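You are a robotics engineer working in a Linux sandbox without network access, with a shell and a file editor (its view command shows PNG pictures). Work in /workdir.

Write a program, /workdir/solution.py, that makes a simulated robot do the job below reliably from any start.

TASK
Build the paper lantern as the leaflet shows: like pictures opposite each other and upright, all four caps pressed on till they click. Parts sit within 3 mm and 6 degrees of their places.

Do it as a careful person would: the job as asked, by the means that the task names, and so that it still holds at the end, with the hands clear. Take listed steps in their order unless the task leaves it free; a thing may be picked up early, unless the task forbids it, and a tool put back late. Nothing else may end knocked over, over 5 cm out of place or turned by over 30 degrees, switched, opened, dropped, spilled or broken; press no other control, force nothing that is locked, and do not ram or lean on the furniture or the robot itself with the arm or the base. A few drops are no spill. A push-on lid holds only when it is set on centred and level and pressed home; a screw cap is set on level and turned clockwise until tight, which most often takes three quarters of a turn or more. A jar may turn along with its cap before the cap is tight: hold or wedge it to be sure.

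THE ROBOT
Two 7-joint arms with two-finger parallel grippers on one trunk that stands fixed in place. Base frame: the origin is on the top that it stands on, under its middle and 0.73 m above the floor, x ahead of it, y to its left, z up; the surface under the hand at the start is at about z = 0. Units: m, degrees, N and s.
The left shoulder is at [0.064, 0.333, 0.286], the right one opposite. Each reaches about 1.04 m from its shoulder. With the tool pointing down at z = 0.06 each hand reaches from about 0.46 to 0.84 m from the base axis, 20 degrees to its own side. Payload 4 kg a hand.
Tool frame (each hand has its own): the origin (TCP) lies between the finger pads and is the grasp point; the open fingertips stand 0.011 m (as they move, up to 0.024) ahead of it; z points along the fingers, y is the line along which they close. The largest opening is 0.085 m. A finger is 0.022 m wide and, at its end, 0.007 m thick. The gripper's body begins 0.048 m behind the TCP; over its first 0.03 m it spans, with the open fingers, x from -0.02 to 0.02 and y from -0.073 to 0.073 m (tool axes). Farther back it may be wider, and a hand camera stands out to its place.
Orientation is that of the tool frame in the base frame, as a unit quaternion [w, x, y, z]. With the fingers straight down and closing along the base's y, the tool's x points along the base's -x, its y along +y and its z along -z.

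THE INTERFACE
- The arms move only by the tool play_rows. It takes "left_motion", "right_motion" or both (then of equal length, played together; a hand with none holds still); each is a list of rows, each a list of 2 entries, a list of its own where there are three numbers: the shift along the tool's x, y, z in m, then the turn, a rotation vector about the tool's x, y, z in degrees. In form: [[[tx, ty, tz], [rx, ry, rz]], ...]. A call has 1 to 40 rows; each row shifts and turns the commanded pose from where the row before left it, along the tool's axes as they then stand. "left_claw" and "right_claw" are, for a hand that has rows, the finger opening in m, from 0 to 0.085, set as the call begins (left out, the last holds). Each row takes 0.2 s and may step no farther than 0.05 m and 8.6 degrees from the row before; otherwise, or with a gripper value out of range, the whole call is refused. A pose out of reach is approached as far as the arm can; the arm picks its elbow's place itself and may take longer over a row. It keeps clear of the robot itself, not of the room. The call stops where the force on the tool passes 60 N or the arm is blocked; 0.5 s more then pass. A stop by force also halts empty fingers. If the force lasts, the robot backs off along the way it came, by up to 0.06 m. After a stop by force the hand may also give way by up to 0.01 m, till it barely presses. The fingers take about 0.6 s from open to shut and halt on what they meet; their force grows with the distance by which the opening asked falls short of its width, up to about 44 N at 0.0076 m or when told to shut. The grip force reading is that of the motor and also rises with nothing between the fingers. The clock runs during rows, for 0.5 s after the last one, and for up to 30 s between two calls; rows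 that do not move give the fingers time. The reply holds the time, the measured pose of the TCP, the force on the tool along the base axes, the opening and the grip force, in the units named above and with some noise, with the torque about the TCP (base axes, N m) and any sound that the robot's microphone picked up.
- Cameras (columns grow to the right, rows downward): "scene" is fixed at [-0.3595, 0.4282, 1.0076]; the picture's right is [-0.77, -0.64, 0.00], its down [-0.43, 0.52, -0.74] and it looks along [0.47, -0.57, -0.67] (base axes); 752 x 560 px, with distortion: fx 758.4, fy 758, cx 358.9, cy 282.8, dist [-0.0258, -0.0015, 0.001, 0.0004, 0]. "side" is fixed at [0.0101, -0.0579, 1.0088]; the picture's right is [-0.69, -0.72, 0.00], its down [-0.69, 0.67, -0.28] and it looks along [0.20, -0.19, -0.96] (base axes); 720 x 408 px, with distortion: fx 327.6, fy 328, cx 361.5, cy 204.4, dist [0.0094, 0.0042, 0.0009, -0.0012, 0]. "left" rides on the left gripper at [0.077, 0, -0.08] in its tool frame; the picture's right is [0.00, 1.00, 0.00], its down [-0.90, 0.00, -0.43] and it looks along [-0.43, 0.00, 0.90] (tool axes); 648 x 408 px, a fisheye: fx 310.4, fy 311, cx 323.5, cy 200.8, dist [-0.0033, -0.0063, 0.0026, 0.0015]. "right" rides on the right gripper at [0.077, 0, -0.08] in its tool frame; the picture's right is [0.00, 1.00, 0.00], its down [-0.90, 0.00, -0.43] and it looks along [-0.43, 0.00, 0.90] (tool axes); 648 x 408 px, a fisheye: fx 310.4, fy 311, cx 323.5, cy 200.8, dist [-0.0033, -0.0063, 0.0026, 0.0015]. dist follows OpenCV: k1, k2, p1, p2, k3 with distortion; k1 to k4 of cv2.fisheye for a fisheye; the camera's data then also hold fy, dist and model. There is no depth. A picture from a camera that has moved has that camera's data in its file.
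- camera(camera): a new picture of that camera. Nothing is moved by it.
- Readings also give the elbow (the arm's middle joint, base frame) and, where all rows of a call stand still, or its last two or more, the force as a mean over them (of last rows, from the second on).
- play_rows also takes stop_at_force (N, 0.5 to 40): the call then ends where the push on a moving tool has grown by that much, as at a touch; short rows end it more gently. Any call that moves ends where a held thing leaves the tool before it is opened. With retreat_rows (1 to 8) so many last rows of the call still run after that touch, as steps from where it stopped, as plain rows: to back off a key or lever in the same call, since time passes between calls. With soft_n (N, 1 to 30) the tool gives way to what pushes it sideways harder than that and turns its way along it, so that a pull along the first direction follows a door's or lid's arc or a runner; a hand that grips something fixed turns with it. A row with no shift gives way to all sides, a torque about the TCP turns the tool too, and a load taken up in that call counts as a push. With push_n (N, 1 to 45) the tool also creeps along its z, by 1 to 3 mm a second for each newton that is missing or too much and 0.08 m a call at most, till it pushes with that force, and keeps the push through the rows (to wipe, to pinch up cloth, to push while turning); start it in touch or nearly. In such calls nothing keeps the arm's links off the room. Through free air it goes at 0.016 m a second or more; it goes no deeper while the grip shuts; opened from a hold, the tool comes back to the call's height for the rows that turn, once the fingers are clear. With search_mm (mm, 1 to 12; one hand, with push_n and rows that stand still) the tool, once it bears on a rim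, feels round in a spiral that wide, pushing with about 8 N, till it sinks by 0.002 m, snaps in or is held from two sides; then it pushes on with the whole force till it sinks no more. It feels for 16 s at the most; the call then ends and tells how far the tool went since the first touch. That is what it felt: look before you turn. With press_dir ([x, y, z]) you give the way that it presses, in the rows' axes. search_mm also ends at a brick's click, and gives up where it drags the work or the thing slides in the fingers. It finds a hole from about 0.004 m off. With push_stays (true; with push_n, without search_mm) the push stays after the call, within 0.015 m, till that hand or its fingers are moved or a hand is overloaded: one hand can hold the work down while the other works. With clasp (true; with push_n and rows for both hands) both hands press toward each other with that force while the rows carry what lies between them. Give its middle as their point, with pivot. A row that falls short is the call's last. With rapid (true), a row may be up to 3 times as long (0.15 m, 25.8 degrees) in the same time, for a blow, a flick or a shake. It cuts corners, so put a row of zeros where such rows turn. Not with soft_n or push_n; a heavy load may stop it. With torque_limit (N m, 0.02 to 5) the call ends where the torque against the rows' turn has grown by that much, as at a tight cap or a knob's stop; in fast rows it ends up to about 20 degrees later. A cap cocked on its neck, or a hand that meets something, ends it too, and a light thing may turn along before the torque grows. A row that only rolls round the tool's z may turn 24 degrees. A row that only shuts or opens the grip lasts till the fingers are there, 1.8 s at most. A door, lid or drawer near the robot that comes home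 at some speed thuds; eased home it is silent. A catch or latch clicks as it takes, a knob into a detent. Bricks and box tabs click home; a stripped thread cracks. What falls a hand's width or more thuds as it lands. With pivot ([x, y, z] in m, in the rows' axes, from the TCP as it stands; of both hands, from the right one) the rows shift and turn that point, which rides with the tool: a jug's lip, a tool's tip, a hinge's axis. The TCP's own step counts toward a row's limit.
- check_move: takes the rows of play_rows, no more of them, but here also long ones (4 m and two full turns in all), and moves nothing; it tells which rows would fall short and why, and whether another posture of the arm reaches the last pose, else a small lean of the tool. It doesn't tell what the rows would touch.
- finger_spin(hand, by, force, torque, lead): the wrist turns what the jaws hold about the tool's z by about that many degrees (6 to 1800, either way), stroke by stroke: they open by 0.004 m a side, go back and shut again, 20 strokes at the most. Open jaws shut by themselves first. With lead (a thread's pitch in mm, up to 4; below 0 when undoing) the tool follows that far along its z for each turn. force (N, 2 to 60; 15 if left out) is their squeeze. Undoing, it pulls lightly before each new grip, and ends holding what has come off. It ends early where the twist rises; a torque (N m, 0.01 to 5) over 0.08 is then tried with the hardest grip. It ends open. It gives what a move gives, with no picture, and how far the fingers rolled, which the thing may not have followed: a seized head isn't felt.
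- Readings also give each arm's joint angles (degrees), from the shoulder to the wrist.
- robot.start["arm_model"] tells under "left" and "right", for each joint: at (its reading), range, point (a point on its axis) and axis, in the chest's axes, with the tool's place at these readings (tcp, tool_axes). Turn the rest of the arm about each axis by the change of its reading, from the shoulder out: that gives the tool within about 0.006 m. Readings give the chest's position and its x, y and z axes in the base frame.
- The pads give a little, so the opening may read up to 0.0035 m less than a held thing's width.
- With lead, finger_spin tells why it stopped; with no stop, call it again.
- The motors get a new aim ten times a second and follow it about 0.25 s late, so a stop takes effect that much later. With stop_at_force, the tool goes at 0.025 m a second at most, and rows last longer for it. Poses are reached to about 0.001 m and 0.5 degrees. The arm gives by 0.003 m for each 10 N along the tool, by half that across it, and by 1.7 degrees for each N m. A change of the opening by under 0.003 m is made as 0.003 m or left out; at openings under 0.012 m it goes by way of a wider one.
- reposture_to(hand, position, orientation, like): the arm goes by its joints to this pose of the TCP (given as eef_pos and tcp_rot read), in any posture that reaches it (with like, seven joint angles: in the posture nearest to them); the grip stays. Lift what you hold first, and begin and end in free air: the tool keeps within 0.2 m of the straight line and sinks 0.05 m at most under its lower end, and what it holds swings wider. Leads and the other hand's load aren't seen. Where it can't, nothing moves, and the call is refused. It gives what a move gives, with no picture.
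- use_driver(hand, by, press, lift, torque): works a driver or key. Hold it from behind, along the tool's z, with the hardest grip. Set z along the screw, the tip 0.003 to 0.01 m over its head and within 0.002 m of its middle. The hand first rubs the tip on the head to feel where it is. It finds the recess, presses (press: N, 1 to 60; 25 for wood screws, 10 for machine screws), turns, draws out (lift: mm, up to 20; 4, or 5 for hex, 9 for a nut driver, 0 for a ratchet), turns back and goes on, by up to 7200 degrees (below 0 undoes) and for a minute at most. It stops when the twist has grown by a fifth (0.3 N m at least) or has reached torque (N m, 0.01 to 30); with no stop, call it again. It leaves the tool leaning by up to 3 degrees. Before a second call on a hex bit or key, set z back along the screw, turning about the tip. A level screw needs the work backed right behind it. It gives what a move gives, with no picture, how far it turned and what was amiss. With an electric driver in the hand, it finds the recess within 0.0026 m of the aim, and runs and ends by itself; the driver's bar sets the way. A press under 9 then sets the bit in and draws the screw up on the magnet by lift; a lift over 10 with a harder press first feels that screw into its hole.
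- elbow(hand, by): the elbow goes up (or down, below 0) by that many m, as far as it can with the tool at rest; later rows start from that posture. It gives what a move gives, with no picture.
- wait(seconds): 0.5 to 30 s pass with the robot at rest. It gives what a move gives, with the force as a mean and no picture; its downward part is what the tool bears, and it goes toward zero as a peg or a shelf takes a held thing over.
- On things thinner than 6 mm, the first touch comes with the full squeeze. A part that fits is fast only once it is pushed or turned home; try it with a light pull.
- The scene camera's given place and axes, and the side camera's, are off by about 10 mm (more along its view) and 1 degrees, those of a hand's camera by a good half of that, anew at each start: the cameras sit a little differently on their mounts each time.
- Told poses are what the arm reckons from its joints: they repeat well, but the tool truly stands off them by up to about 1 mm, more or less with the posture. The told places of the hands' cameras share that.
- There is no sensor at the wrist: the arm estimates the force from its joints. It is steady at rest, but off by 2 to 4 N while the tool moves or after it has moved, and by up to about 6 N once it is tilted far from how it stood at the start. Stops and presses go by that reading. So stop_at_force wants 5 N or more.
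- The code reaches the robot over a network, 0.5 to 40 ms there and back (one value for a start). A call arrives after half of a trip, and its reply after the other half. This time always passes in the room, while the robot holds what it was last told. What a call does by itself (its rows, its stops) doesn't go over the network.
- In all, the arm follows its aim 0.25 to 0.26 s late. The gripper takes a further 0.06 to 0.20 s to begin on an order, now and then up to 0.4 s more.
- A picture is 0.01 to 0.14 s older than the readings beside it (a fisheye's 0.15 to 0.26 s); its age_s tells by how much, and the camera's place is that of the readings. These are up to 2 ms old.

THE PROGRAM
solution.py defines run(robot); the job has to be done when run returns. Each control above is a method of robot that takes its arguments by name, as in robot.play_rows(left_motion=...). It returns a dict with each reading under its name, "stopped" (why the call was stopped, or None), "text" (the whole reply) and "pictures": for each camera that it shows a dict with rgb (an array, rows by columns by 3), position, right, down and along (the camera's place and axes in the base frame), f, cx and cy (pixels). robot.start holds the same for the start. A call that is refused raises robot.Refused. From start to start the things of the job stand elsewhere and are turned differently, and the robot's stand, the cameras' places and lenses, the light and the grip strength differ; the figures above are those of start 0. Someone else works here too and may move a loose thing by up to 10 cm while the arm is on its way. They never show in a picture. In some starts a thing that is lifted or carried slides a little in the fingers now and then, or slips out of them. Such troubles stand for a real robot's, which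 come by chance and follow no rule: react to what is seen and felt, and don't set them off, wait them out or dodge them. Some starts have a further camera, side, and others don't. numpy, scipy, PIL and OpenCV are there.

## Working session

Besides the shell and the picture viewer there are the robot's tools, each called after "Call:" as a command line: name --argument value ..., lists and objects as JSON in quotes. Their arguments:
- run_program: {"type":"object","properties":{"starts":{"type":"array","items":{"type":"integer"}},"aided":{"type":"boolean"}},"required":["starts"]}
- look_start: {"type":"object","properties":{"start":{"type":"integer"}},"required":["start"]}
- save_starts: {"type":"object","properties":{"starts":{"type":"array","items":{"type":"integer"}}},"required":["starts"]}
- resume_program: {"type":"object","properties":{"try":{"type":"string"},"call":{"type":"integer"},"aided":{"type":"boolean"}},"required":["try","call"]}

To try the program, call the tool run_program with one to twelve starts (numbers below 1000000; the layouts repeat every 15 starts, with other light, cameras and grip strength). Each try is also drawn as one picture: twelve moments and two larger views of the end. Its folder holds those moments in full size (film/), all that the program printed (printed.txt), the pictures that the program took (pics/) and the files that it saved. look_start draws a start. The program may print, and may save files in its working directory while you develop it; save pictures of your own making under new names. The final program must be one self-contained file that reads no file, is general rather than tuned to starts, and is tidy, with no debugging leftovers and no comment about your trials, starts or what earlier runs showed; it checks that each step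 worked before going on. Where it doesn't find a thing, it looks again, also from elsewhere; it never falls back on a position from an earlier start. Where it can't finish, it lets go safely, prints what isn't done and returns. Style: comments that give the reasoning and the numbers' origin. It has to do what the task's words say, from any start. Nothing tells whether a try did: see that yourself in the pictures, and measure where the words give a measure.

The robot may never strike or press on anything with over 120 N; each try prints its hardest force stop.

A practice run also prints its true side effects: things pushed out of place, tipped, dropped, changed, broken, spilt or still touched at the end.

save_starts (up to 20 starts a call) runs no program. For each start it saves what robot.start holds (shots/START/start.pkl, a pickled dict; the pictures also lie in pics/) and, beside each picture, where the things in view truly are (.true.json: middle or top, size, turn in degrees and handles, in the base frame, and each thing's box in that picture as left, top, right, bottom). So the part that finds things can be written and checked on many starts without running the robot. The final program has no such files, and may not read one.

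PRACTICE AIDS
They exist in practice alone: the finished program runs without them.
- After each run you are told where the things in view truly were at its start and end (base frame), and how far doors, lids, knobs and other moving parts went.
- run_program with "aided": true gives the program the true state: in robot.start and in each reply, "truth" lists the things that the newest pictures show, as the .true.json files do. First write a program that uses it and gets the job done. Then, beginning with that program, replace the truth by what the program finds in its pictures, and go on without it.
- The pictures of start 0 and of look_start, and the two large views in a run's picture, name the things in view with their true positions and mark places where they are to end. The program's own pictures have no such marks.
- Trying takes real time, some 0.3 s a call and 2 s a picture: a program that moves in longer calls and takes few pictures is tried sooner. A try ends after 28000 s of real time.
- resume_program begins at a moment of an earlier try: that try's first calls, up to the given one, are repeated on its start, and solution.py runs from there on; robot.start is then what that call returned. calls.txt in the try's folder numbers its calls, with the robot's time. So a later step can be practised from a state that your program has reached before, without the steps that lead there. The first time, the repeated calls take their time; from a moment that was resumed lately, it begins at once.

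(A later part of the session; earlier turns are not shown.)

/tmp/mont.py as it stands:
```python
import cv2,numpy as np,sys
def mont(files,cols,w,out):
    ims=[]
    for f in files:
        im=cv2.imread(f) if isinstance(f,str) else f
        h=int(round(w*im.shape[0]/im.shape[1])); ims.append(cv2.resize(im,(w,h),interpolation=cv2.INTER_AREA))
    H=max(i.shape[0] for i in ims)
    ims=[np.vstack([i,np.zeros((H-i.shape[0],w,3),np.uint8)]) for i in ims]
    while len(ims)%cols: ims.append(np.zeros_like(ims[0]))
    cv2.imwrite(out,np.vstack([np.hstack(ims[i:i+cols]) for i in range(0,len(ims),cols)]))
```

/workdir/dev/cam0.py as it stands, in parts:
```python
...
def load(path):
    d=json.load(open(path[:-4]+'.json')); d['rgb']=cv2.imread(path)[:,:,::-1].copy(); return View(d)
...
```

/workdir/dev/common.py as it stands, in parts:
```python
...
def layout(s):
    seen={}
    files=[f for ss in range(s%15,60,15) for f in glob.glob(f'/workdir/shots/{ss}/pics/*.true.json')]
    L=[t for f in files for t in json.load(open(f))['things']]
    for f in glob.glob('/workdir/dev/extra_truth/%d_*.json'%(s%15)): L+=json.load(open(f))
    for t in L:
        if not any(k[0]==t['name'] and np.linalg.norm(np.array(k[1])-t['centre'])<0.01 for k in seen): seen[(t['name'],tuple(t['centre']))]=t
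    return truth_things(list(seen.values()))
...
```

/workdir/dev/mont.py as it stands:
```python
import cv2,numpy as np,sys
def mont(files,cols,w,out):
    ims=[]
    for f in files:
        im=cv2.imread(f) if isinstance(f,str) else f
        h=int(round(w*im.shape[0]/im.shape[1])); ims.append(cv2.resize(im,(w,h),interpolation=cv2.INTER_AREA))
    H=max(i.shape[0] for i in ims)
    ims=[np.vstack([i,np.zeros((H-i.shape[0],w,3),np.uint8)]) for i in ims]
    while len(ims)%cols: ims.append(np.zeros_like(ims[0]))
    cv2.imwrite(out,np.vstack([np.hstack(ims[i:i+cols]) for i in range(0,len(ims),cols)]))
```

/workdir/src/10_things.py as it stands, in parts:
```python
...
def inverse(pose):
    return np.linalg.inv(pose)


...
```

```bash
cd /workdir && cat src/40_plans.py src/50_hands.py
```

```text
# -------------------------------------------------------------------------------- choosing a grip

class Handling:
    """How one kind of part is held and put in."""

    def __init__(self, width, spots, yaws, standoff, entry, twins):
        self.width = width          # between the pads
        self.spots = spots          # where the middle of the pads' last 22 mm may lie, best first
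        self.yaws = yaws            # directions in which the fingers may close on it
        self.standoff = standoff    # the hand looks from so far behind the grip, clear of the part
        self.entry = entry          # how far it slides into its seat
        self.twins = [turn('z', yaw) for yaw in twins]      # turns that leave it the same
        self.opening = width + 0.022


ROUND = range(0, 360, 30)
HANDLING = {
    'candle': Handling(0.040, [shift(z=0.034)], ROUND, 0.075, RECESS, ROUND),
    'post': Handling(0.020, [shift(z=0.123)], QUARTERS, 0.080, TENON, [0]),
    'panel': Handling(0.005, [shift(x, 0, 0.110) for x in (0, -0.015, 0.015)], (0, 180), 0.075, PANEL_HEIGHT + 0.001,
                      (0, 180)),
    'crown': Handling(0.030, [turn('z', a) @ shift(x, 0.061, 0.006) for x in (0, -0.012, 0.012) for a in QUARTERS],
                      (0, 180), 0.075, 0.024, QUARTERS),
    'cap': Handling(0.022, [shift(z=0.008)], ROUND, 0.055, 0.012, ROUND),
}
HOVER = 0.015       # a part waits so far over the mouth of its seat, and is lifted so far over what held it


def grips(thing):
    """Tool poses in the thing's frame that grip it as it lies, and how awkward each is.

    The hand may lean about the line that the fingers close along; that keeps the pads flat on the
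    part and brings places near the arm's foot or far from it within reach.
    """
    handling, found, costs = HANDLING[thing.kind], [], []
    pad = fingertips(handling.width) - 0.011
    corners = [(x, y, pad + 0.011) for x in (-0.011, 0.011) for y in (-handling.width / 2, handling.width / 2)]
    for spot, yaw, lean in itertools.product(handling.spots, handling.yaws, range(-180, 180, 15)):
        tool = thing.pose @ spot @ turn('z', yaw) @ DOWN @ turn('y', lean) @ shift(z=-pad)
        rise = max(0, 0.002 - carry(tool, corners)[:, 2].min())         # fingertips stay off the table
        if tool[2, 2] < -0.2 and abs(tool[2, 1]) < 0.75 and rise < 0.0125:
            found.append(inverse(thing.pose) @ shift(z=rise) @ tool)
            costs.append(lean_of(tool) + 600 * abs((inverse(spot) @ shift())[0, 3]))
    return np.array(found).reshape(-1, 4, 4), np.array(costs)


def way_in(tool, handling, rise):
    """The straight moves at a grip or a release: backed off, there, and risen with the part."""
    return np.stack([tool @ shift(z=-handling.standoff), tool @ shift(z=-handling.standoff / 2), tool,
                     shift(z=rise / 2) @ tool, shift(z=rise) @ tool], -3)


def lift_height(thing):
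    """How far a thing has to go straight up to come free of what it stands in."""
    if thing.seat is not None:
        return HANDLING[thing.kind].entry + HOVER
    return {'post': TENON, 'panel': 0.022}.get(thing.kind, 0.01) + HOVER


def transfers(room, thing, goals, entry):
    """Ways for one arm to bring a thing to one of the goal poses: (cost, grip, goal), best first.

    room must not hold the thing itself. Both ends are tested here, the path between them is not.
    """
    handling, arm = HANDLING[thing.kind], room.arm
    balls = hand_balls(handling.opening)
    held, costs = grips(thing)
    picks = way_in(thing.pose @ held, handling, lift_height(thing))
    itself = gaps_to([thing], carry(picks[:, :3], balls[:, :3]), balls[:, 3]).min((1, 2)) > 0.001
    good = itself & room.allows(picks, balls, 0.001).all(1)
    held, costs, picks = held[good], costs[good], arm.solve(picks[good])
    tools = np.array(goals)[:, None] @ held
    ends = way_in(tools, handling, entry + HOVER)
    q = arm.solve(ends)
    slack = np.minimum(arm.slack(q).min(-1), arm.slack(picks).min(-1))
    travel = np.abs(q[..., -1, :] - picks[:, -1]) @ (0.03, 0, 0, 0, 0.05, 0, 0.04)
    costs = costs + lean_of(tools) + travel + 1.5 * np.maximum(0, 12 - slack)
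    order = [np.unravel_index(i, costs.shape) for i in np.argsort(costs, axis=None) if slack.flat[i] > 0]
    balls = hand_balls(handling.width + 0.014)
    for first in range(0, len(order), 40):
        batch = order[first:first + 40]
        for at, clear in zip(batch, room.allows(np.array([ends[at] for at in batch]), balls, 0.001).all(1)):
            if clear:
                yield costs[at], held[at[1]], goals[at[0]]


# ----------------------------------------------------------------------------------------- moving

STILL = [[0, 0, 0], [0, 0, 0]]
FULLY_OPEN = 0.085


def spaced(poses, pace, twist=8.0):
    """Poses along a path, evenly spaced at no more than pace and twist, without its start."""
    steps = np.array([step_between(a, b) for a, b in zip(poses, poses[1:])])
    effort = np.maximum(length(steps[:, :3]) / pace, np.degrees(length(steps[:, 3:])) / twist) + 1e-9
    marks = np.r_[0, np.cumsum(effort)]
    at = np.interp(np.linspace(0, marks[-1], int(marks[-1]) + 2)[1:], marks, np.arange(len(marks)))
    whole = np.minimum(at.astype(int), len(steps) - 1)
    return [poses[i] @ nudge(steps[i] * share) for i, share in zip(whole, at - whole)]


def rows_through(poses):
    steps = [step_between(a, b) for a, b in zip(poses, poses[1:])]
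    return [[step[:3].tolist(), np.degrees(step[3:]).tolist()] for step in steps]


class Hand:
    """One arm with its gripper and camera."""

    def __init__(self, cell, side):
        self.cell, self.side = cell, side
        self.arm = Arm(cell.robot.start['arm_model'][side], np.array(cell.robot.start['chest position']))
        self.outward = np.sign(self.arm.foot[1])
        self.mount, self.doubt = np.eye(4), 0.008       # the camera's error, and what may be left of it
        self.held = self.grip = None                    # the thing in the fingers, the tool's pose in its frame

    def reading(self, name):
        return self.cell.readings[f'{self.side}_{name}']

    @property
    def tool(self):
        pose = shift(*self.reading('eef_pos'))
        pose[:3, :3] = Rotation.from_quat(np.roll(self.reading('tcp_rot'), -1)).as_matrix()
        return pose

    @property
    def joints(self):
        return np.array(self.reading('joint angles')) * self.arm.signs

    @property
    def other(self):
        return next(hand for hand in self.cell.hands if hand is not self)

    def raised(self, swing, roll=0.0):
        """A posture with the fingers 0.45 m up, well over the leaflet, the tallest thing."""
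        return np.array([swing, 5, 0, 75, 0, 100, roll], float)

    @property
    def parked(self):
        return self.raised(75 * self.outward)

    def room(self, without=(), planning=False):
        """This arm's surroundings; for planning ahead, the other arm counts as parked."""
        things = [thing for thing in self.cell.things if thing is not self.held and thing not in without]
        return Room(self.arm, things, self.other.arm, self.other.parked if planning else self.other.joints)

    def balls(self):
        """The whole arm as it stands."""
        own = hand_balls(self.reading('opening'))
        points, radii = self.arm.balls(self.joints, own)
        points[:len(own)] = carry(self.tool, own[:, :3])
        column = np.c_[np.linspace(self.arm.foot, self.arm.shoulder, 9), np.full(9, 0.048)]
        return np.vstack([np.c_[points, radii], column])

    def look(self):
        picture = self.cell.robot.camera(camera=self.side)['pictures'][self.side]
        mast = [np.c_[np.linspace(a, b, 30), np.full(30, radius)] for a, b, radius in Room.MAST]
        return View(picture, self, np.vstack([self.balls(), self.other.balls(), *mast]))

    # -------------------------------------------------------------------------------- rows

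    def play(self, rows, opening=None, **guards):
        """Plays rows and tells whether they were stopped. A held thing has to be there afterwards."""
        for first in range(0, len(rows), 40):
            claw = {} if opening is None else {f'{self.side}_claw': float(np.clip(opening, 0, FULLY_OPEN))}
            reply = self.cell.call('play_rows', **{f'{self.side}_motion': rows[first:first + 40]}, **claw, **guards)
            if self.held is not None:
                self.held.pose = self.tool @ inverse(self.grip)
                if 'left the tool' in (reply['stopped'] or '') or not self.holds(self.held):
                    thing, self.held = self.held, None
                    self.cell.lose(thing)
                    raise Trouble(f'the {thing.kind} slipped out of the {self.side} hand')
            if reply['stopped']:
                return True
        return False

    def holds(self, thing):
        """The pads give by up to 3.5 mm, and the motor must be pressing."""
        width = HANDLING[thing.kind].width
        return max(0.0008, width - 0.005) < self.reading('opening') < width + 0.004 and self.reading('grasp_force') > 6

    def set_fingers(self, opening):
        self.play([STILL] * 2, opening)

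    def straight(self, target, pace=0.03):
        if self.play(rows_through([self.tool, *spaced([self.tool, target], pace)])):
            raise Trouble(f'the {self.side} hand was stopped: {self.cell.readings["stopped"]}')

    def settle(self, target):
        """Goes to a pose close by, and takes out what the joints' friction leaves over."""
        for _ in range(4):
            distance, angle = apart(self.tool, target)
            if distance < 0.00035 and angle < 0.25:
                break
            self.straight(target, 0.015)

    def feel(self, target, force):
        """Goes toward a pose slowly, and tells whether it was stopped by a touch."""
        return self.play(rows_through([self.tool, *spaced([self.tool, target], 0.005)]), stop_at_force=force)

    def can_follow(self, poses):
        """Asks the robot whether it can take the tool through these poses from where it is."""
        poses = [self.tool, *poses]
        reply = self.cell.robot.check_move(**{f'{self.side}_motion': rows_through(poses)})
        return 'every row is in reach' in reply['text']

    # -------------------------------------------------------------------------------- paths

    def posture(self):
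        """The elbow-up posture for the tool's present pose, its roll counted as the wrist stands."""
        q = self.arm.solve(self.tool)
        q[6] = self.joints[6] + wrap(q[6] - self.joints[6])
        return q

    def travel(self, target, opening=None):
        """Takes the tool to a pose along a free path; the fingers open or shut on the way."""
        balls = hand_balls(self.reading('opening'))
        if opening is not None:
            balls = np.vstack([balls, hand_balls(opening)])
        if self.held is not None:
            balls = np.vstack([balls, held_balls(self.held, self.grip)])
        legs = self.room().route(self.posture(), self.arm.solve(target), balls)
        if legs is None:
            raise OutOfReach(f'no free path for the {self.side} hand')
        legs[0][0], legs[-1][-1] = self.tool, target
        if not self.can_follow(thinned(np.vstack(legs))):
            raise OutOfReach(f'the {self.side} arm cannot follow its path')
        # The motors lag, so the tool rests for a row between legs rather than cut the corner.
        pace = 0.045 if self.held is None else 0.03
        rows = [row for leg in legs for row in rows_through([leg[0], *spaced(leg, pace)]) + [STILL]]
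        if self.play(rows, opening) or apart(self.tool, target)[0] > 0.012:
            raise Trouble(f'the {self.side} hand did not arrive: {self.cell.readings["stopped"]}')

    def reposture(self, q):
        """Goes by the joints to a raised posture; this undoes the drift of the elbow in rows."""
        tool = self.arm.chain(q)[2]
        self.cell.call('reposture_to', hand=self.side, position=place_of(tool).tolist(),
                       orientation=np.roll(Rotation.from_matrix(tool[:3, :3]).as_quat(), 1).tolist(),
                       like=(q * self.arm.signs).tolist())

    def rise(self):
        """Takes the hand up to where it may move by its joints, as that can sink by 0.05 m."""
        if self.tool[2, 3] > 0.36 and lean_of(self.tool) < 35:
            return
        q = self.posture()
        for swing, roll in itertools.product((0, -25, 25), (q[6], 0.7 * q[6])):
            try:
                return self.travel(self.arm.chain(self.raised(np.clip(q[0] + swing, -150, 150), roll))[2])
            except OutOfReach:
                continue
        self.straight(shift(z=0.37 - self.tool[2, 3]) @ self.tool)

    def park(self):
        if np.abs(self.joints - self.parked).max() > 10:
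            self.rise()
            self.reposture(self.parked)

    def go(self, target, opening=None):
        """Takes the empty hand to a pose, by way of a fresh posture if the present one does not serve."""
        self.other.park()
        if abs(self.joints[2]) < 45:
            try:
                return self.travel(target, opening)
            except OutOfReach:
                pass
        q = self.arm.solve(target)
        self.rise()
        self.reposture(self.raised(np.clip(q[0] * self.outward, -70, 150) * self.outward, q[6]))
        self.travel(target, opening)

    def view_of(self, target, distance, slant=0.0, bearing=0.0, roll=None):
        """A picture of a point with the fingers aimed at it, as nearly as the arm can from the
        wished side: slant degrees off the vertical, toward bearing, with the wrist at roll.
        """
        self.other.park()
        grid = np.array([(s, b, r, d) for s in (0, 12, 24, 36, 48) for b in (ROUND if s else [0])
                         for r in ROUND for d in (distance, distance + 0.06)], float)
        back = np.tile(np.eye(4), (len(grid), 1, 1))
        back[:, 2, 3] = -grid[:, 3]
        poses = shift(*target) @ turn('z', grid[:, 1]) @ turn('y', grid[:, 0]) @ turn('z', grid[:, 2]) @ DOWN @ back
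        q = self.arm.solve(poses)
        wished = (turn('z', bearing) @ turn('y', slant))[:3, 2]
        costs = np.degrees(np.arccos(np.clip(-poses[:, :3, 2] @ wished, -1, 1))) + 200 * (grid[:, 3] - distance)
        costs += 0.03 * np.abs(q[:, 6] - self.joints[6]) if roll is None else 0.4 * np.abs(q[:, 6] - roll)
        costs += np.maximum(0, 10 - self.arm.slack(q))
        poses = poses[np.argsort(costs)]
        for pose in poses[self.room().allows(poses, hand_balls(FULLY_OPEN), 0.02)][:6]:
            try:
                self.go(pose, FULLY_OPEN)
                return self.steady_look()
            except OutOfReach:
                continue
        return None

    def steady_look(self):
        """A picture is up to 0.26 s older than its pose, so the arm first comes to rest."""
        self.play([STILL])
        return self.look()


def thinned(poses, count=30):
    """No more than count poses of a path, its end among them."""
    return list(poses[np.unique(np.linspace(0, len(poses) - 1, count + 1).round().astype(int))[1:]])
```

```bash
cd /workdir && cat src/60_cell.py dev/trace.py dev/build.sh /tmp/run1.py
```

```text
# ------------------------------------------------------------------------------- knowing the table

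def modelled(kind, pose=np.eye(4)):
    """A thing at a pose; a rack comes with its four parts."""
    parts = {'post rack': ('post', POST_HOLES), 'panel rack': ('panel', PANEL_SLOTS)}.get(kind, (None, []))
    return [Thing(kind, pose)] + [Thing(parts[0], pose @ place) for place in parts[1]]


def groove_signs(views, post, things):
    """For the post's faces toward +x, +y, -x and -y: how much darker the middle is, and how well seen."""
    sums, weights = np.zeros(4), np.zeros(4)
    heights = np.linspace(0.06, SHOULDER - 0.006, 14)
    for view, (number, yaw) in itertools.product(views, enumerate(QUARTERS)):
        face = post.pose @ turn('z', yaw)
        toward = carry(inverse(face), [view.eye])[0]
        facing = toward[0] / np.hypot(*toward[:2])
        points = carry(face, [(0.01, y, z) for z in heights for y in (-0.0066, 0, 0.0066)])
        seen = view.sees(points, things).reshape(-1, 3).all(1)
        if facing > 0.4 and toward[0] > 0.035 and seen.sum() > 2:
            light = np.log(sample(view.image, view.pixels(points).reshape(-1, 3, 2)).mean(-1)[seen])
            weight = facing ** 2 * seen.sum() * toward[0] / length(toward - (0, 0, 0.1)) ** 2
            sums[number] += weight * np.median(light[:, ::2].min(1) - light[:, 1])
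            weights[number] += weight
    return sums / np.maximum(weights, 1e-9), weights


def picture_on(views, panel, things):
    """Which picture a panel shows, or None if too little of it is in sight."""
    paper = np.array([(x, 0, z) for x in np.linspace(-0.036, 0.036, 13) for z in np.linspace(0.03, 0.115, 15)])
    counts = {'toadstool': 0.0, 'fir': 0.0}
    for view in views:
        toward = unit(carry(inverse(panel.pose), [view.eye])[0] - (0, 0, 0.07))
        points = carry(panel.pose, paper + (0, 0.0025 * np.sign(toward[1]), 0))
        pixels = view.pixels(points[view.sees(points, things)])[None]
        if abs(toward[1]) > 0.15 and pixels.size:
            for name in counts:
                counts[name] += sample(view.colour(name), pixels).sum()
    best = max(counts, key=counts.get)
    return best if counts[best] > 6 and counts[best] > 0.8 * sum(counts.values()) else None


class Cell:
    """The robot and what it knows of the table."""

    def __init__(self, robot):
        self.robot, self.readings, self.heard = robot, robot.start, []
        self.hands = [Hand(self, side) for side in ('left', 'right')]
        self.things, self.lost, self.overview = [], [], []

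    def call(self, control, **arguments):
        try:
            self.readings = getattr(self.robot, control)(**arguments)
        except self.robot.Refused as refusal:
            raise OutOfReach(f'{control} was refused: {refusal}') from None
        self.heard += [line for line in self.readings['text'].splitlines() if line.startswith('heard')]
        return self.readings

    def all(self, kind):
        return [thing for thing in self.things if thing.kind == kind]

    @property
    def base(self):
        return self.all('base')[0]

    @property
    def lantern(self):
        """The base and what is built into it."""
        return [self.base] + [thing for thing in self.things if thing.seat is not None]

    def lose(self, thing):
        """Takes a thing out of the model until it is found again."""
        thing.seat = None
        self.things.remove(thing)
        self.lost.append(thing)

    def nearest_hands(self, place):
        """The hands, the one first that has the place nearer to the middle of its reach."""
        return sorted(self.hands, key=lambda hand: abs(length((place - hand.arm.foot)[:2]) - 0.42))

    # ------------------------------------------------------------------------------ first look

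    def sweep(self, radius=0.36, swings=(-62, -20, 25, 70)):
        """Overhead pictures round the foot of each arm; the long side of a picture lies outward."""
        views = []
        for hand in self.hands:
            for swing in swings:
                try:
                    hand.go(shift(*hand.arm.foot) @ turn('z', swing * hand.outward) @ shift(radius, 0, 0.43)
                            @ turn('z', 90) @ DOWN @ turn('y', 20), FULLY_OPEN)
                except OutOfReach:
                    continue
                views.append(hand.steady_look())
        return [view for view in views if view.useful]

    def search(self, kind, count, views, period=0, cell=0.004, least=0.5, needs=0.5):
        """Adds up to count things of a kind to the model: the likeliest whose outlines are there."""
        found = []
        places = Map(views, self.things, (0.3, 0), 0.9, cell).candidates(modelled(kind), period, 2 * count + 1)
        for pose, score in places:
            group = modelled(kind, pose)
            if score > least:
                share, points = fit(views, [(group, FLAT)], self.things + group)[0]
                if share > needs and points > 10:
                    found.append((score * share, group))
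        for _, group in sorted(found, key=lambda entry: -entry[0]):
            if count and all(length(group[0].place - thing.place) > 0.018 for thing in self.all(kind)):
                self.things += group
                count -= 1

    def survey(self):
        """Finds everything. Large things come first: they calibrate the cameras for the small ones."""
        for hand in self.hands:
            hand.rise()
        for hand in sorted(self.hands, key=lambda hand: -hand.tool[1, 3] * hand.outward):
            hand.park()
        wanted = {'leaflet': 1, 'panel rack': 1, 'post rack': 1, 'base': 1, 'crown': 1, 'candle': 1, 'cap': 4}
        for sweep in ((), (0.5, (-40, 0, 45, 90)), (0.27, (-70, -35, 5, 50, 110))):
            self.overview += self.sweep(*sweep)
            for kind, period, cell in (('leaflet', 360, 0.012), ('panel rack', 180, 0.006), ('post rack', 180, 0.006),
                                       ('base', 90, 0.006), ('crown', 90, 0.006), ('paper box', 180, 0.008)):
                if not self.all(kind):
                    self.search(kind, 1, self.overview, period, cell, needs=0.25)
            if all(self.all(kind) for kind in ('leaflet', 'panel rack', 'post rack', 'base')):
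                if self.hands[0].doubt > 0.005:
                    self.calibrate()
                for kind in ('candle', 'cap'):
                    self.search(kind, wanted[kind] - len(self.all(kind)), self.overview)
            missing = [kind for kind, count in wanted.items() if len(self.all(kind)) < count]
            if not missing:
                return
        raise Trouble('not found: ' + ', '.join(missing))

    def calibrate(self):
        """Finds how the cameras really sit on the hands.

        Rolling the wrist swings a mount's error round while the things stay put, which tells the
        two apart; two distances tell a shift of the camera from a tilt.
        """
        flat = [([thing], FLAT) for thing in self.all('base') + self.all('crown')]
        racks = [([thing for thing in self.things if thing.kind in (kind + ' rack', kind)], FLAT)
                 for kind in ('post', 'panel')]
        fit(self.overview, flat + racks, self.things, 10, self.hands)
        for hand in self.hands[::-1]:
            target = self.base.place + (0, 0, BASE_TOP)
            views = [hand.view_of(target, distance, roll=roll) for distance, roll in
                     ((0.27, 130), (0.13, 135), (0.13, 45), (0.13, -45), (0.13, -135), (0.27, -50))]
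            views = [view for view in views if view is not None]
            for reach in (12, 5):
                fit(views + [view for view in self.overview if view.hand is hand], flat, self.things, reach, [hand])
            hand.doubt = 0.003
            self.overview += views
        fit(self.overview, flat + racks, self.things, 6)

    def inspect(self, kind, read):
        """Looks at a rack from its sides until read tells that all of its parts are known."""
        rack, views = self.all(kind + ' rack')[0], []
        sides = (45, 225, 135, 315) if kind == 'post' else (90, 270, 60, 240)
        for hand, side in itertools.product(self.nearest_hands(rack.place), sides):
            view = hand.view_of(rack.place + (0, 0, 0.11), 0.14, 30, yaw_of(rack.pose) + side)
            if view is not None:
                views.append(view)
                fit(views, [([rack] + self.all(kind), FLAT)], self.things)
            if len(views) > 1:
                fit(views, [([part], IN_RACK[kind]) for part in self.all(kind)], self.things, 6)
                if all([read(views, part) for part in self.all(kind)]):
                    return
        raise Trouble(f'could not tell the {kind}s apart')

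    def read_grooves(self, views, post):
        """Turns the model of a post so that its grooves face its own +x and +y."""
        signs, weights = groove_signs(views, post, self.things)
        votes = np.clip(signs / GROOVE_DARK - 1, -1, 1) * weights / (weights + 5)
        scores = votes + np.roll(votes, -1)
        post.pose = post.pose @ turn('z', 90 * scores.argmax())
        return np.diff(np.sort(scores))[-1] > 0.5

    def read_picture(self, views, panel):
        panel.picture = picture_on(views, panel, self.things)
        return panel.picture is not None


GROOVE_DARK = 0.12      # half of what a groove is darker than the wood beside it, as a logarithm
IN_RACK = {'post': (0.001, 0.001, 0, 0.7, 0.7, 2), 'panel': (0.002, 0.001, 0, 2, 0, 0.7)}       # their play




# ===== development tracing =====
import pickle as _pk, time as _tm, sys as _sys
np.set_printoptions(precision=3, suppress=True, linewidth=220)
_LOG = {'shots': [], 'truth': None, 't0': _tm.time()}
def _wrap(cls, name, after):
    f = getattr(cls, name)
    def g(*a, **k):
        r = f(*a, **k); after(r, *a, **k); return r
    setattr(cls, name, g)
class _Spy:
    def __init__(s, r): s.r = r; s.start = r.start; s.Refused = r.Refused; s.n = 0; s.last = r.start
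    def __getattr__(s, name):
        def f(**k):
            s.n += 1
            try: r = getattr(s.r, name)(**k)
            except s.r.Refused as e: print('  REFUSED', name, e); raise
            if r.get('truth'): _LOG['truth'] = r['truth']
            if name == 'camera':
                d = dict(r['pictures'][k['camera']]); cell = _LOG.get('cell')
                d.update(cam=k['camera'], truth=r.get('truth'), n=s.n, state={a: b for a, b in s.last.items() if a not in ('pictures', 'truth', 'text')},
                         tag=_sys._getframe(3).f_code.co_name + '/' + _sys._getframe(4).f_code.co_name,
                         things=[(t.kind, t.pose.copy(), t.picture, t.seat) for t in cell.things], mounts=[h.mount.copy() for h in cell.hands],
                         held=[None if h.held is None else cell.things.index(h.held) for h in cell.hands])
                d.pop('rgb'); d['file'] = 'pics/%03d_%s.png' % (s.n, k['camera']); _LOG['shots'].append(d)
            elif name == 'check_move':
                if 'every row is in reach' not in r['text']: print('  [%d] CHECK' % s.n, r['text'][:420].replace('\n', ' | '), 'joints', s.last[list(k)[0].split('_')[0] + '_joint angles'])
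            else:
                s.last = r
                ex = [l[:110] for l in r['text'].split('\n') if not l.startswith(('left_', 'right_', 'chest', 'time_s', 'stopped'))]
                if r['stopped'] or ex:
                    h = k.get('hand') or list(k)[0].split('_')[0]
                    print('  [%d] %s' % (s.n, name), (r['stopped'] or '')[:60], ex, r[h + '_eef_pos'], 'F', r[h + '_contact_force'], r[h + '_opening'], r[h + '_grasp_force'])
            return r
        return f
_wrap(Cell, '__init__', lambda r, s, robot: _LOG.update(cell=s))
_NAMES = {'base': 'base', 'candle': 'candle', 'post': 'grooved', 'panel': ' panel', 'crown': 'crown', 'cap': 'cap', 'leaflet': 'leaflet', 'panel rack': 'panel rack'}
def _vs(t):
    L = [x for x in _LOG['truth'] or [] if _NAMES.get(t.kind, '?') in x['name']]
    if not L: return ''
    x = min(L, key=lambda x: length(np.array(x['centre']) - t.middle))
    per = {'base': 90, 'crown': 90, 'post': 360, 'leaflet': 360, 'cap': 1, 'candle': 1}.get(t.kind, 180)
    return 'vs truth %s mm %.1f deg tilt %s %s' % (((t.middle - x['centre']) * 1e3).round(1), wrap(yaw_of(t.pose) - x['yaw'], per), x['tilt'], x['name'].split()[0] if t.kind == 'panel' else '')
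_fit = fit
def fit(views, groups, things, *a, **k):
    old = [g[0].pose.copy() for g, _ in groups]
    r = _fit(views, groups, things, *a, **k)
    who = _sys._getframe(1).f_code.co_name
    if who not in ('search', 'inspect'):
        for (g, _), o, (sh, n) in zip(groups, old, r):
            d = step_between(o, g[0].pose)
            print('    [%d] fit %s %s(%d) v%d share %.2f/%d moved %s %s %s' % (_LOG['spy'].n, who, g[0].kind, len(g), len(views), sh, n, (d[:3] * 1e3).round(1), np.degrees(d[3:]).round(1), _vs(g[0])))
    return r
def _after_cal(r, s):
    for h in s.hands: m = step_between(np.eye(4), h.mount); print('  mount', h.side, m[:3] * 1e3, np.degrees(m[3:]))
_wrap(Cell, 'calibrate', _after_cal)
_run = run
def run(robot):
    _LOG['spy'] = _Spy(robot)
    try: _run(_LOG['spy'])
    finally:
        _pk.dump(dict(shots=_LOG['shots'], truth=_LOG['truth']), open('shots.pkl', 'wb'))
        print('real time %.0f s, cpu %.0f s' % (_tm.time() - _LOG['t0'], _tm.process_time())); print(' ' * 3000)
#!/bin/bash
# usage: build.sh [extra file appended]
cd /workdir; cat src/[0-9]*.py "$@" > solution.py; python -c "import ast;ast.parse(open('solution.py').read())"
def run(robot):
    cell = Cell(robot)
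    cell.survey()
    for t in cell.things: print(t.kind, t.place, yaw_of(t.pose).round(1))
    def rg(views, post):
        print('grooves', len(views), *groove_signs(views, post, cell.things)); return cell.read_grooves(views, post)
    cell.inspect('post', rg)
    cell.inspect('panel', cell.read_picture)
    _LOG['truth'] = robot.camera(camera='scene')['truth']
    for t in cell.things: print(t.kind, t.picture, t.place, yaw_of(t.pose).round(1), _vs(t))
```

```bash
cd /workdir && cat dev/common.py /tmp/feas.py; ls runs
```

```text
import sys,pickle,json,glob,time,os; sys.path.insert(0,'/workdir'); sys.path.insert(0,'/workdir/dev')
from solution import *
from mont import mont
np.set_printoptions(precision=3,suppress=True,linewidth=200)
NAMES={'lantern base':'base','battery candle':'candle','grooved post':'post','toadstool panel':'panel','fir panel':'panel','crown frame':'crown','post cap':'cap','panel rack':'panel rack','paper lantern leaflet':'leaflet'}
def truth_things(L,racks=True):
    T=[]
    for t in L:
        k=NAMES.get(t['name'])
        if not k: continue
        c=t['centre']; th=Thing(k,on_table(c[0],c[1],t['yaw'],c[2]-t['size'][2]/2 if k in('post','panel') or c[2]>0.04 and k!='leaflet' else 0))
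        if k=='panel': th.picture=t['name'].split()[0]
        T.append(th)
    P=[t for t in T if t.kind=='post']
    if racks and len(P)==4:
        xy=np.array([p.place[:2] for p in P]); d=np.linalg.svd(xy-xy.mean(0))[2][0]
        T.append(Thing('post rack',on_table(*xy.mean(0),np.degrees(np.arctan2(d[1],d[0])))))
    return T
def layout(s):
    seen={}
    files=[f for ss in range(s%15,60,15) for f in glob.glob(f'/workdir/shots/{ss}/pics/*.true.json')]
    L=[t for f in files for t in json.load(open(f))['things']]
    for f in glob.glob('/workdir/dev/extra_truth/%d_*.json'%(s%15)): L+=json.load(open(f))
    for t in L:
        if not any(k[0]==t['name'] and np.linalg.norm(np.array(k[1])-t['centre'])<0.01 for k in seen): seen[(t['name'],tuple(t['centre']))]=t
    return truth_things(list(seen.values()))
def draw(view,things,scale=2,im=None,col=(255,0,255)):
    if im is None: im=cv2.resize(view.rgb,None,fx=scale,fy=scale,interpolation=cv2.INTER_CUBIC)[:,:,::-1].copy()
    for th in things:
        for s in th.solids:
            P=carry(th.pose,s.points); eye=place_of(view.pose); d=unit(P.mean(0)-eye); a=unit(np.cross(d,[0.3,0.5,0.8])); b=np.cross(d,a)
            r=P-eye; z=r@d
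            if z.min()<=0.001: continue
            h=ConvexHull(np.c_[r@a/z,r@b/z]).vertices
            for i,j in zip(h,np.roll(h,1)):
                uv=view.pixels(np.linspace(P[i],P[j],8)); cv2.polylines(im,[np.int32(((uv+.5)*scale-.5)*16)],False,col,1,cv2.LINE_AA,4)
    return im
_m=pickle.load(open('/workdir/shots/0/start.pkl','rb'))
ARMS={k:Arm(_m['arm_model'][k],np.array(_m['chest position'])) for k in('left','right')}
class FakeHand:
    def __init__(s): s.mount=np.eye(4); s.doubt=0.007
def tool_of(st,h):
    w,x,y,z=st[h+'_tcp_rot']; T=shift(*st[h+'_eef_pos']); T[:3,:3]=Rotation.from_quat([x,y,z,w]).as_matrix(); return T
def mkview(d,hands):
    h=d['cam']; st=d['state']; B=[]
    for k,a in ARMS.items():
        hb=hand_balls(st[k+'_opening']); p,r=a.balls(np.array(st[k+'_joint angles'])*a.signs,hb); p[:len(hb)]=carry(tool_of(st,k),hb[:,:3])
        B+=[np.c_[p,r],np.c_[np.linspace(a.foot,a.shoulder,8),np.full(8,0.05)]]
    for a,b,r in Room.MAST: B.append(np.c_[np.linspace(a,b,25),np.full(25,r)])
    return View(d,hands[h],np.vstack(B))
def classim(v):
    C={'table':(255,128,0),'brown':(0,0,255),'orange':(0,200,255),'wood':(0,255,0),'white':(255,0,255)}
    im=sum(v.colour(k)[...,None]*np.array(c) for k,c in C.items())
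    return np.uint8(np.clip(im,0,255)*(0.3+0.7*v.clear[...,None]))
def full_layout(s):
    T=layout(s)
    if not any(t.kind=='panel rack' for t in T):
        P=[t for t in T if t.kind=='panel']; c=np.mean([p.place for p in P],0); T.append(Thing('panel rack',on_table(c[0],c[1],yaw_of(P[0].pose))))
    return T
PARK={'left':np.array([70,5,0,75,0,100,0.]),'right':np.array([-70,5,0,75,0,100,0.])}
import sys; sys.path.insert(0,'/workdir/dev')
from common import *
def seats():
    yield 'candle',None,[shift(z=BASE_TOP-RECESS)]
    yield 'post',None,[turn('z',a)@shift(-CORNER,-CORNER,BASE_TOP-TENON) for a in QUARTERS]
    yield 'panel','toadstool',[turn('z',a)@shift(0,-CORNER,BASE_TOP) for a in (0,180)]
    yield 'panel','fir',[turn('z',a)@shift(0,-CORNER,BASE_TOP) for a in (90,270)]
    yield 'crown',None,[shift(z=CROWN_SEAT)]
    yield 'cap',None,[shift(x,y,CROWN_SEAT+CROWN_THICK) for x,y in CORNERS]
def lean(T): return np.degrees(np.arccos(-T[2,2].clip(-1,1)))
for s in map(int,sys.argv[1:]):
    T=full_layout(s); base=[t for t in T if t.kind=='base'][0]; out=f'{s:2d}'; t0=time.time()
    for kind,pic,S in seats():
        out+=f' | {pic or kind}'
        while S:
            best=[]
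            loose=[t for t in T if t.kind==kind and t.picture==pic and t.seat is None]
            for th in loose:
                for h,o in(('left','right'),('right','left')):
                    room=Room(ARMS[h],[t for t in T if t is not th],ARMS[o],PARK[o])
                    goals=[base.pose@x@tw for x in S for tw in HANDLING[kind].twins]
                    r=next(transfers(room,th,goals,HANDLING[kind].entry),None)
                    if r: best.append((r[0],h,th,r[1],r[2],room))
            if best:
                c,h,th,g,goal,room=min(best,key=lambda b:b[0])
                a=ARMS[h].solve(shift(z=lift_height(th))@th.pose@g); b=ARMS[h].solve(shift(z=HANDLING[kind].entry+HOVER)@goal@g)
                p=room.route(a,b,np.vstack([hand_balls(HANDLING[kind].width),held_balls(th,g)]))
                out+=' %s%d%s'%(h[0].upper(),lean(goal@g),'' if p is not None else '!route')
            else:
                th=loose[0]; goal=base.pose@S[0]; out+=' NONE'
            i=np.argmin([length(place_of(base.pose@x)-place_of(goal)) for x in S]); th.seat=S.pop(i); th.pose=goal
    print(out,'%.0fs'%(time.time()-t0),flush=True)
Run 009 (8 starts layout 13, aided, blind): grip strength 24-43 N; start 58: candle moved 9cm by someone + crown left the tool on lift; start 13: cap ended 22cm off. Cap NOT home = centre z .182 (home .180): weak grip lets cap ride up, fingertips bear on crown. truth in replies is live.
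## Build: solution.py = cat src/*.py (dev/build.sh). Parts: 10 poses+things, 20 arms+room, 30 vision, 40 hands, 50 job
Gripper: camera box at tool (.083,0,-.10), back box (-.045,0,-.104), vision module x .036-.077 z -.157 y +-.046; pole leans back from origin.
002_start9
003_start9
004_start13
005_start13
006_start13
007_start13
008_start28
009_start103
009_start118
009_start13
009_start133
009_start43
009_start58
009_start73
009_start88
010_start13
011_start0
011_start3
012_start0
014_start13
014_start4
```

View /workdir/start0/pics/000_scene.png

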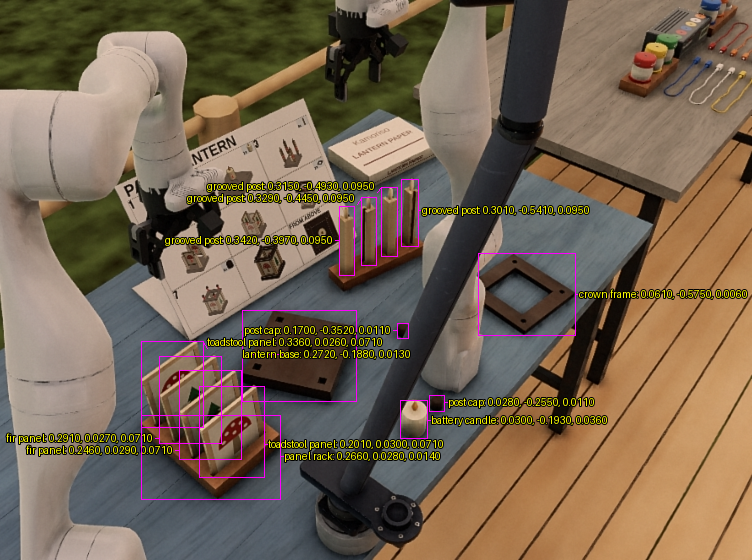

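```bash
cd /workdir && OPENBLAS_NUM_THREADS=1 python - <<'E'
import sys; sys.path.insert(0,'dev')
from common import *
from collections import Counter
c=Counter()
for f in glob.glob('shots/*/pics/*.true.json'):
    for t in json.load(open(f))['things']: c[(t['name'],round(t.get('tilt',0)))]+=1
print(sorted(c.items()))
for s in (0,1,2,5,6,7):
    T=layout(s); R=[t for t in T if t.kind=='panel rack']
    if R: print(s,[( (inverse(R[0].pose)@t.pose)[:3,3]*1e3).round(0).tolist()+[t.picture[0]] for t in T if t.kind=='panel'])
E
```

```text
[(('battery candle', 0), 160), (('crown frame', 0), 160), (('fir panel', 2), 320), (('grooved post', 0), 640), (('lantern base', 0), 160), (('panel rack', 0), 36), (('paper lantern leaflet', 0), 88), (('post cap', 0), 640), (('post rack', 0), 36), (('toadstool panel', 2), 320)]
0 [[0.0, -65.0, 6.0, 't'], [-0.0, -20.0, 6.0, 'f'], [-0.0, 70.0, 6.0, 't'], [0.0, 25.0, 6.0, 'f']]
6 [[1.0, -65.0, 6.0, 't'], [-0.0, -21.0, 6.0, 'f'], [-0.0, 69.0, 6.0, 't'], [-0.0, 24.0, 6.0, 'f']]
```

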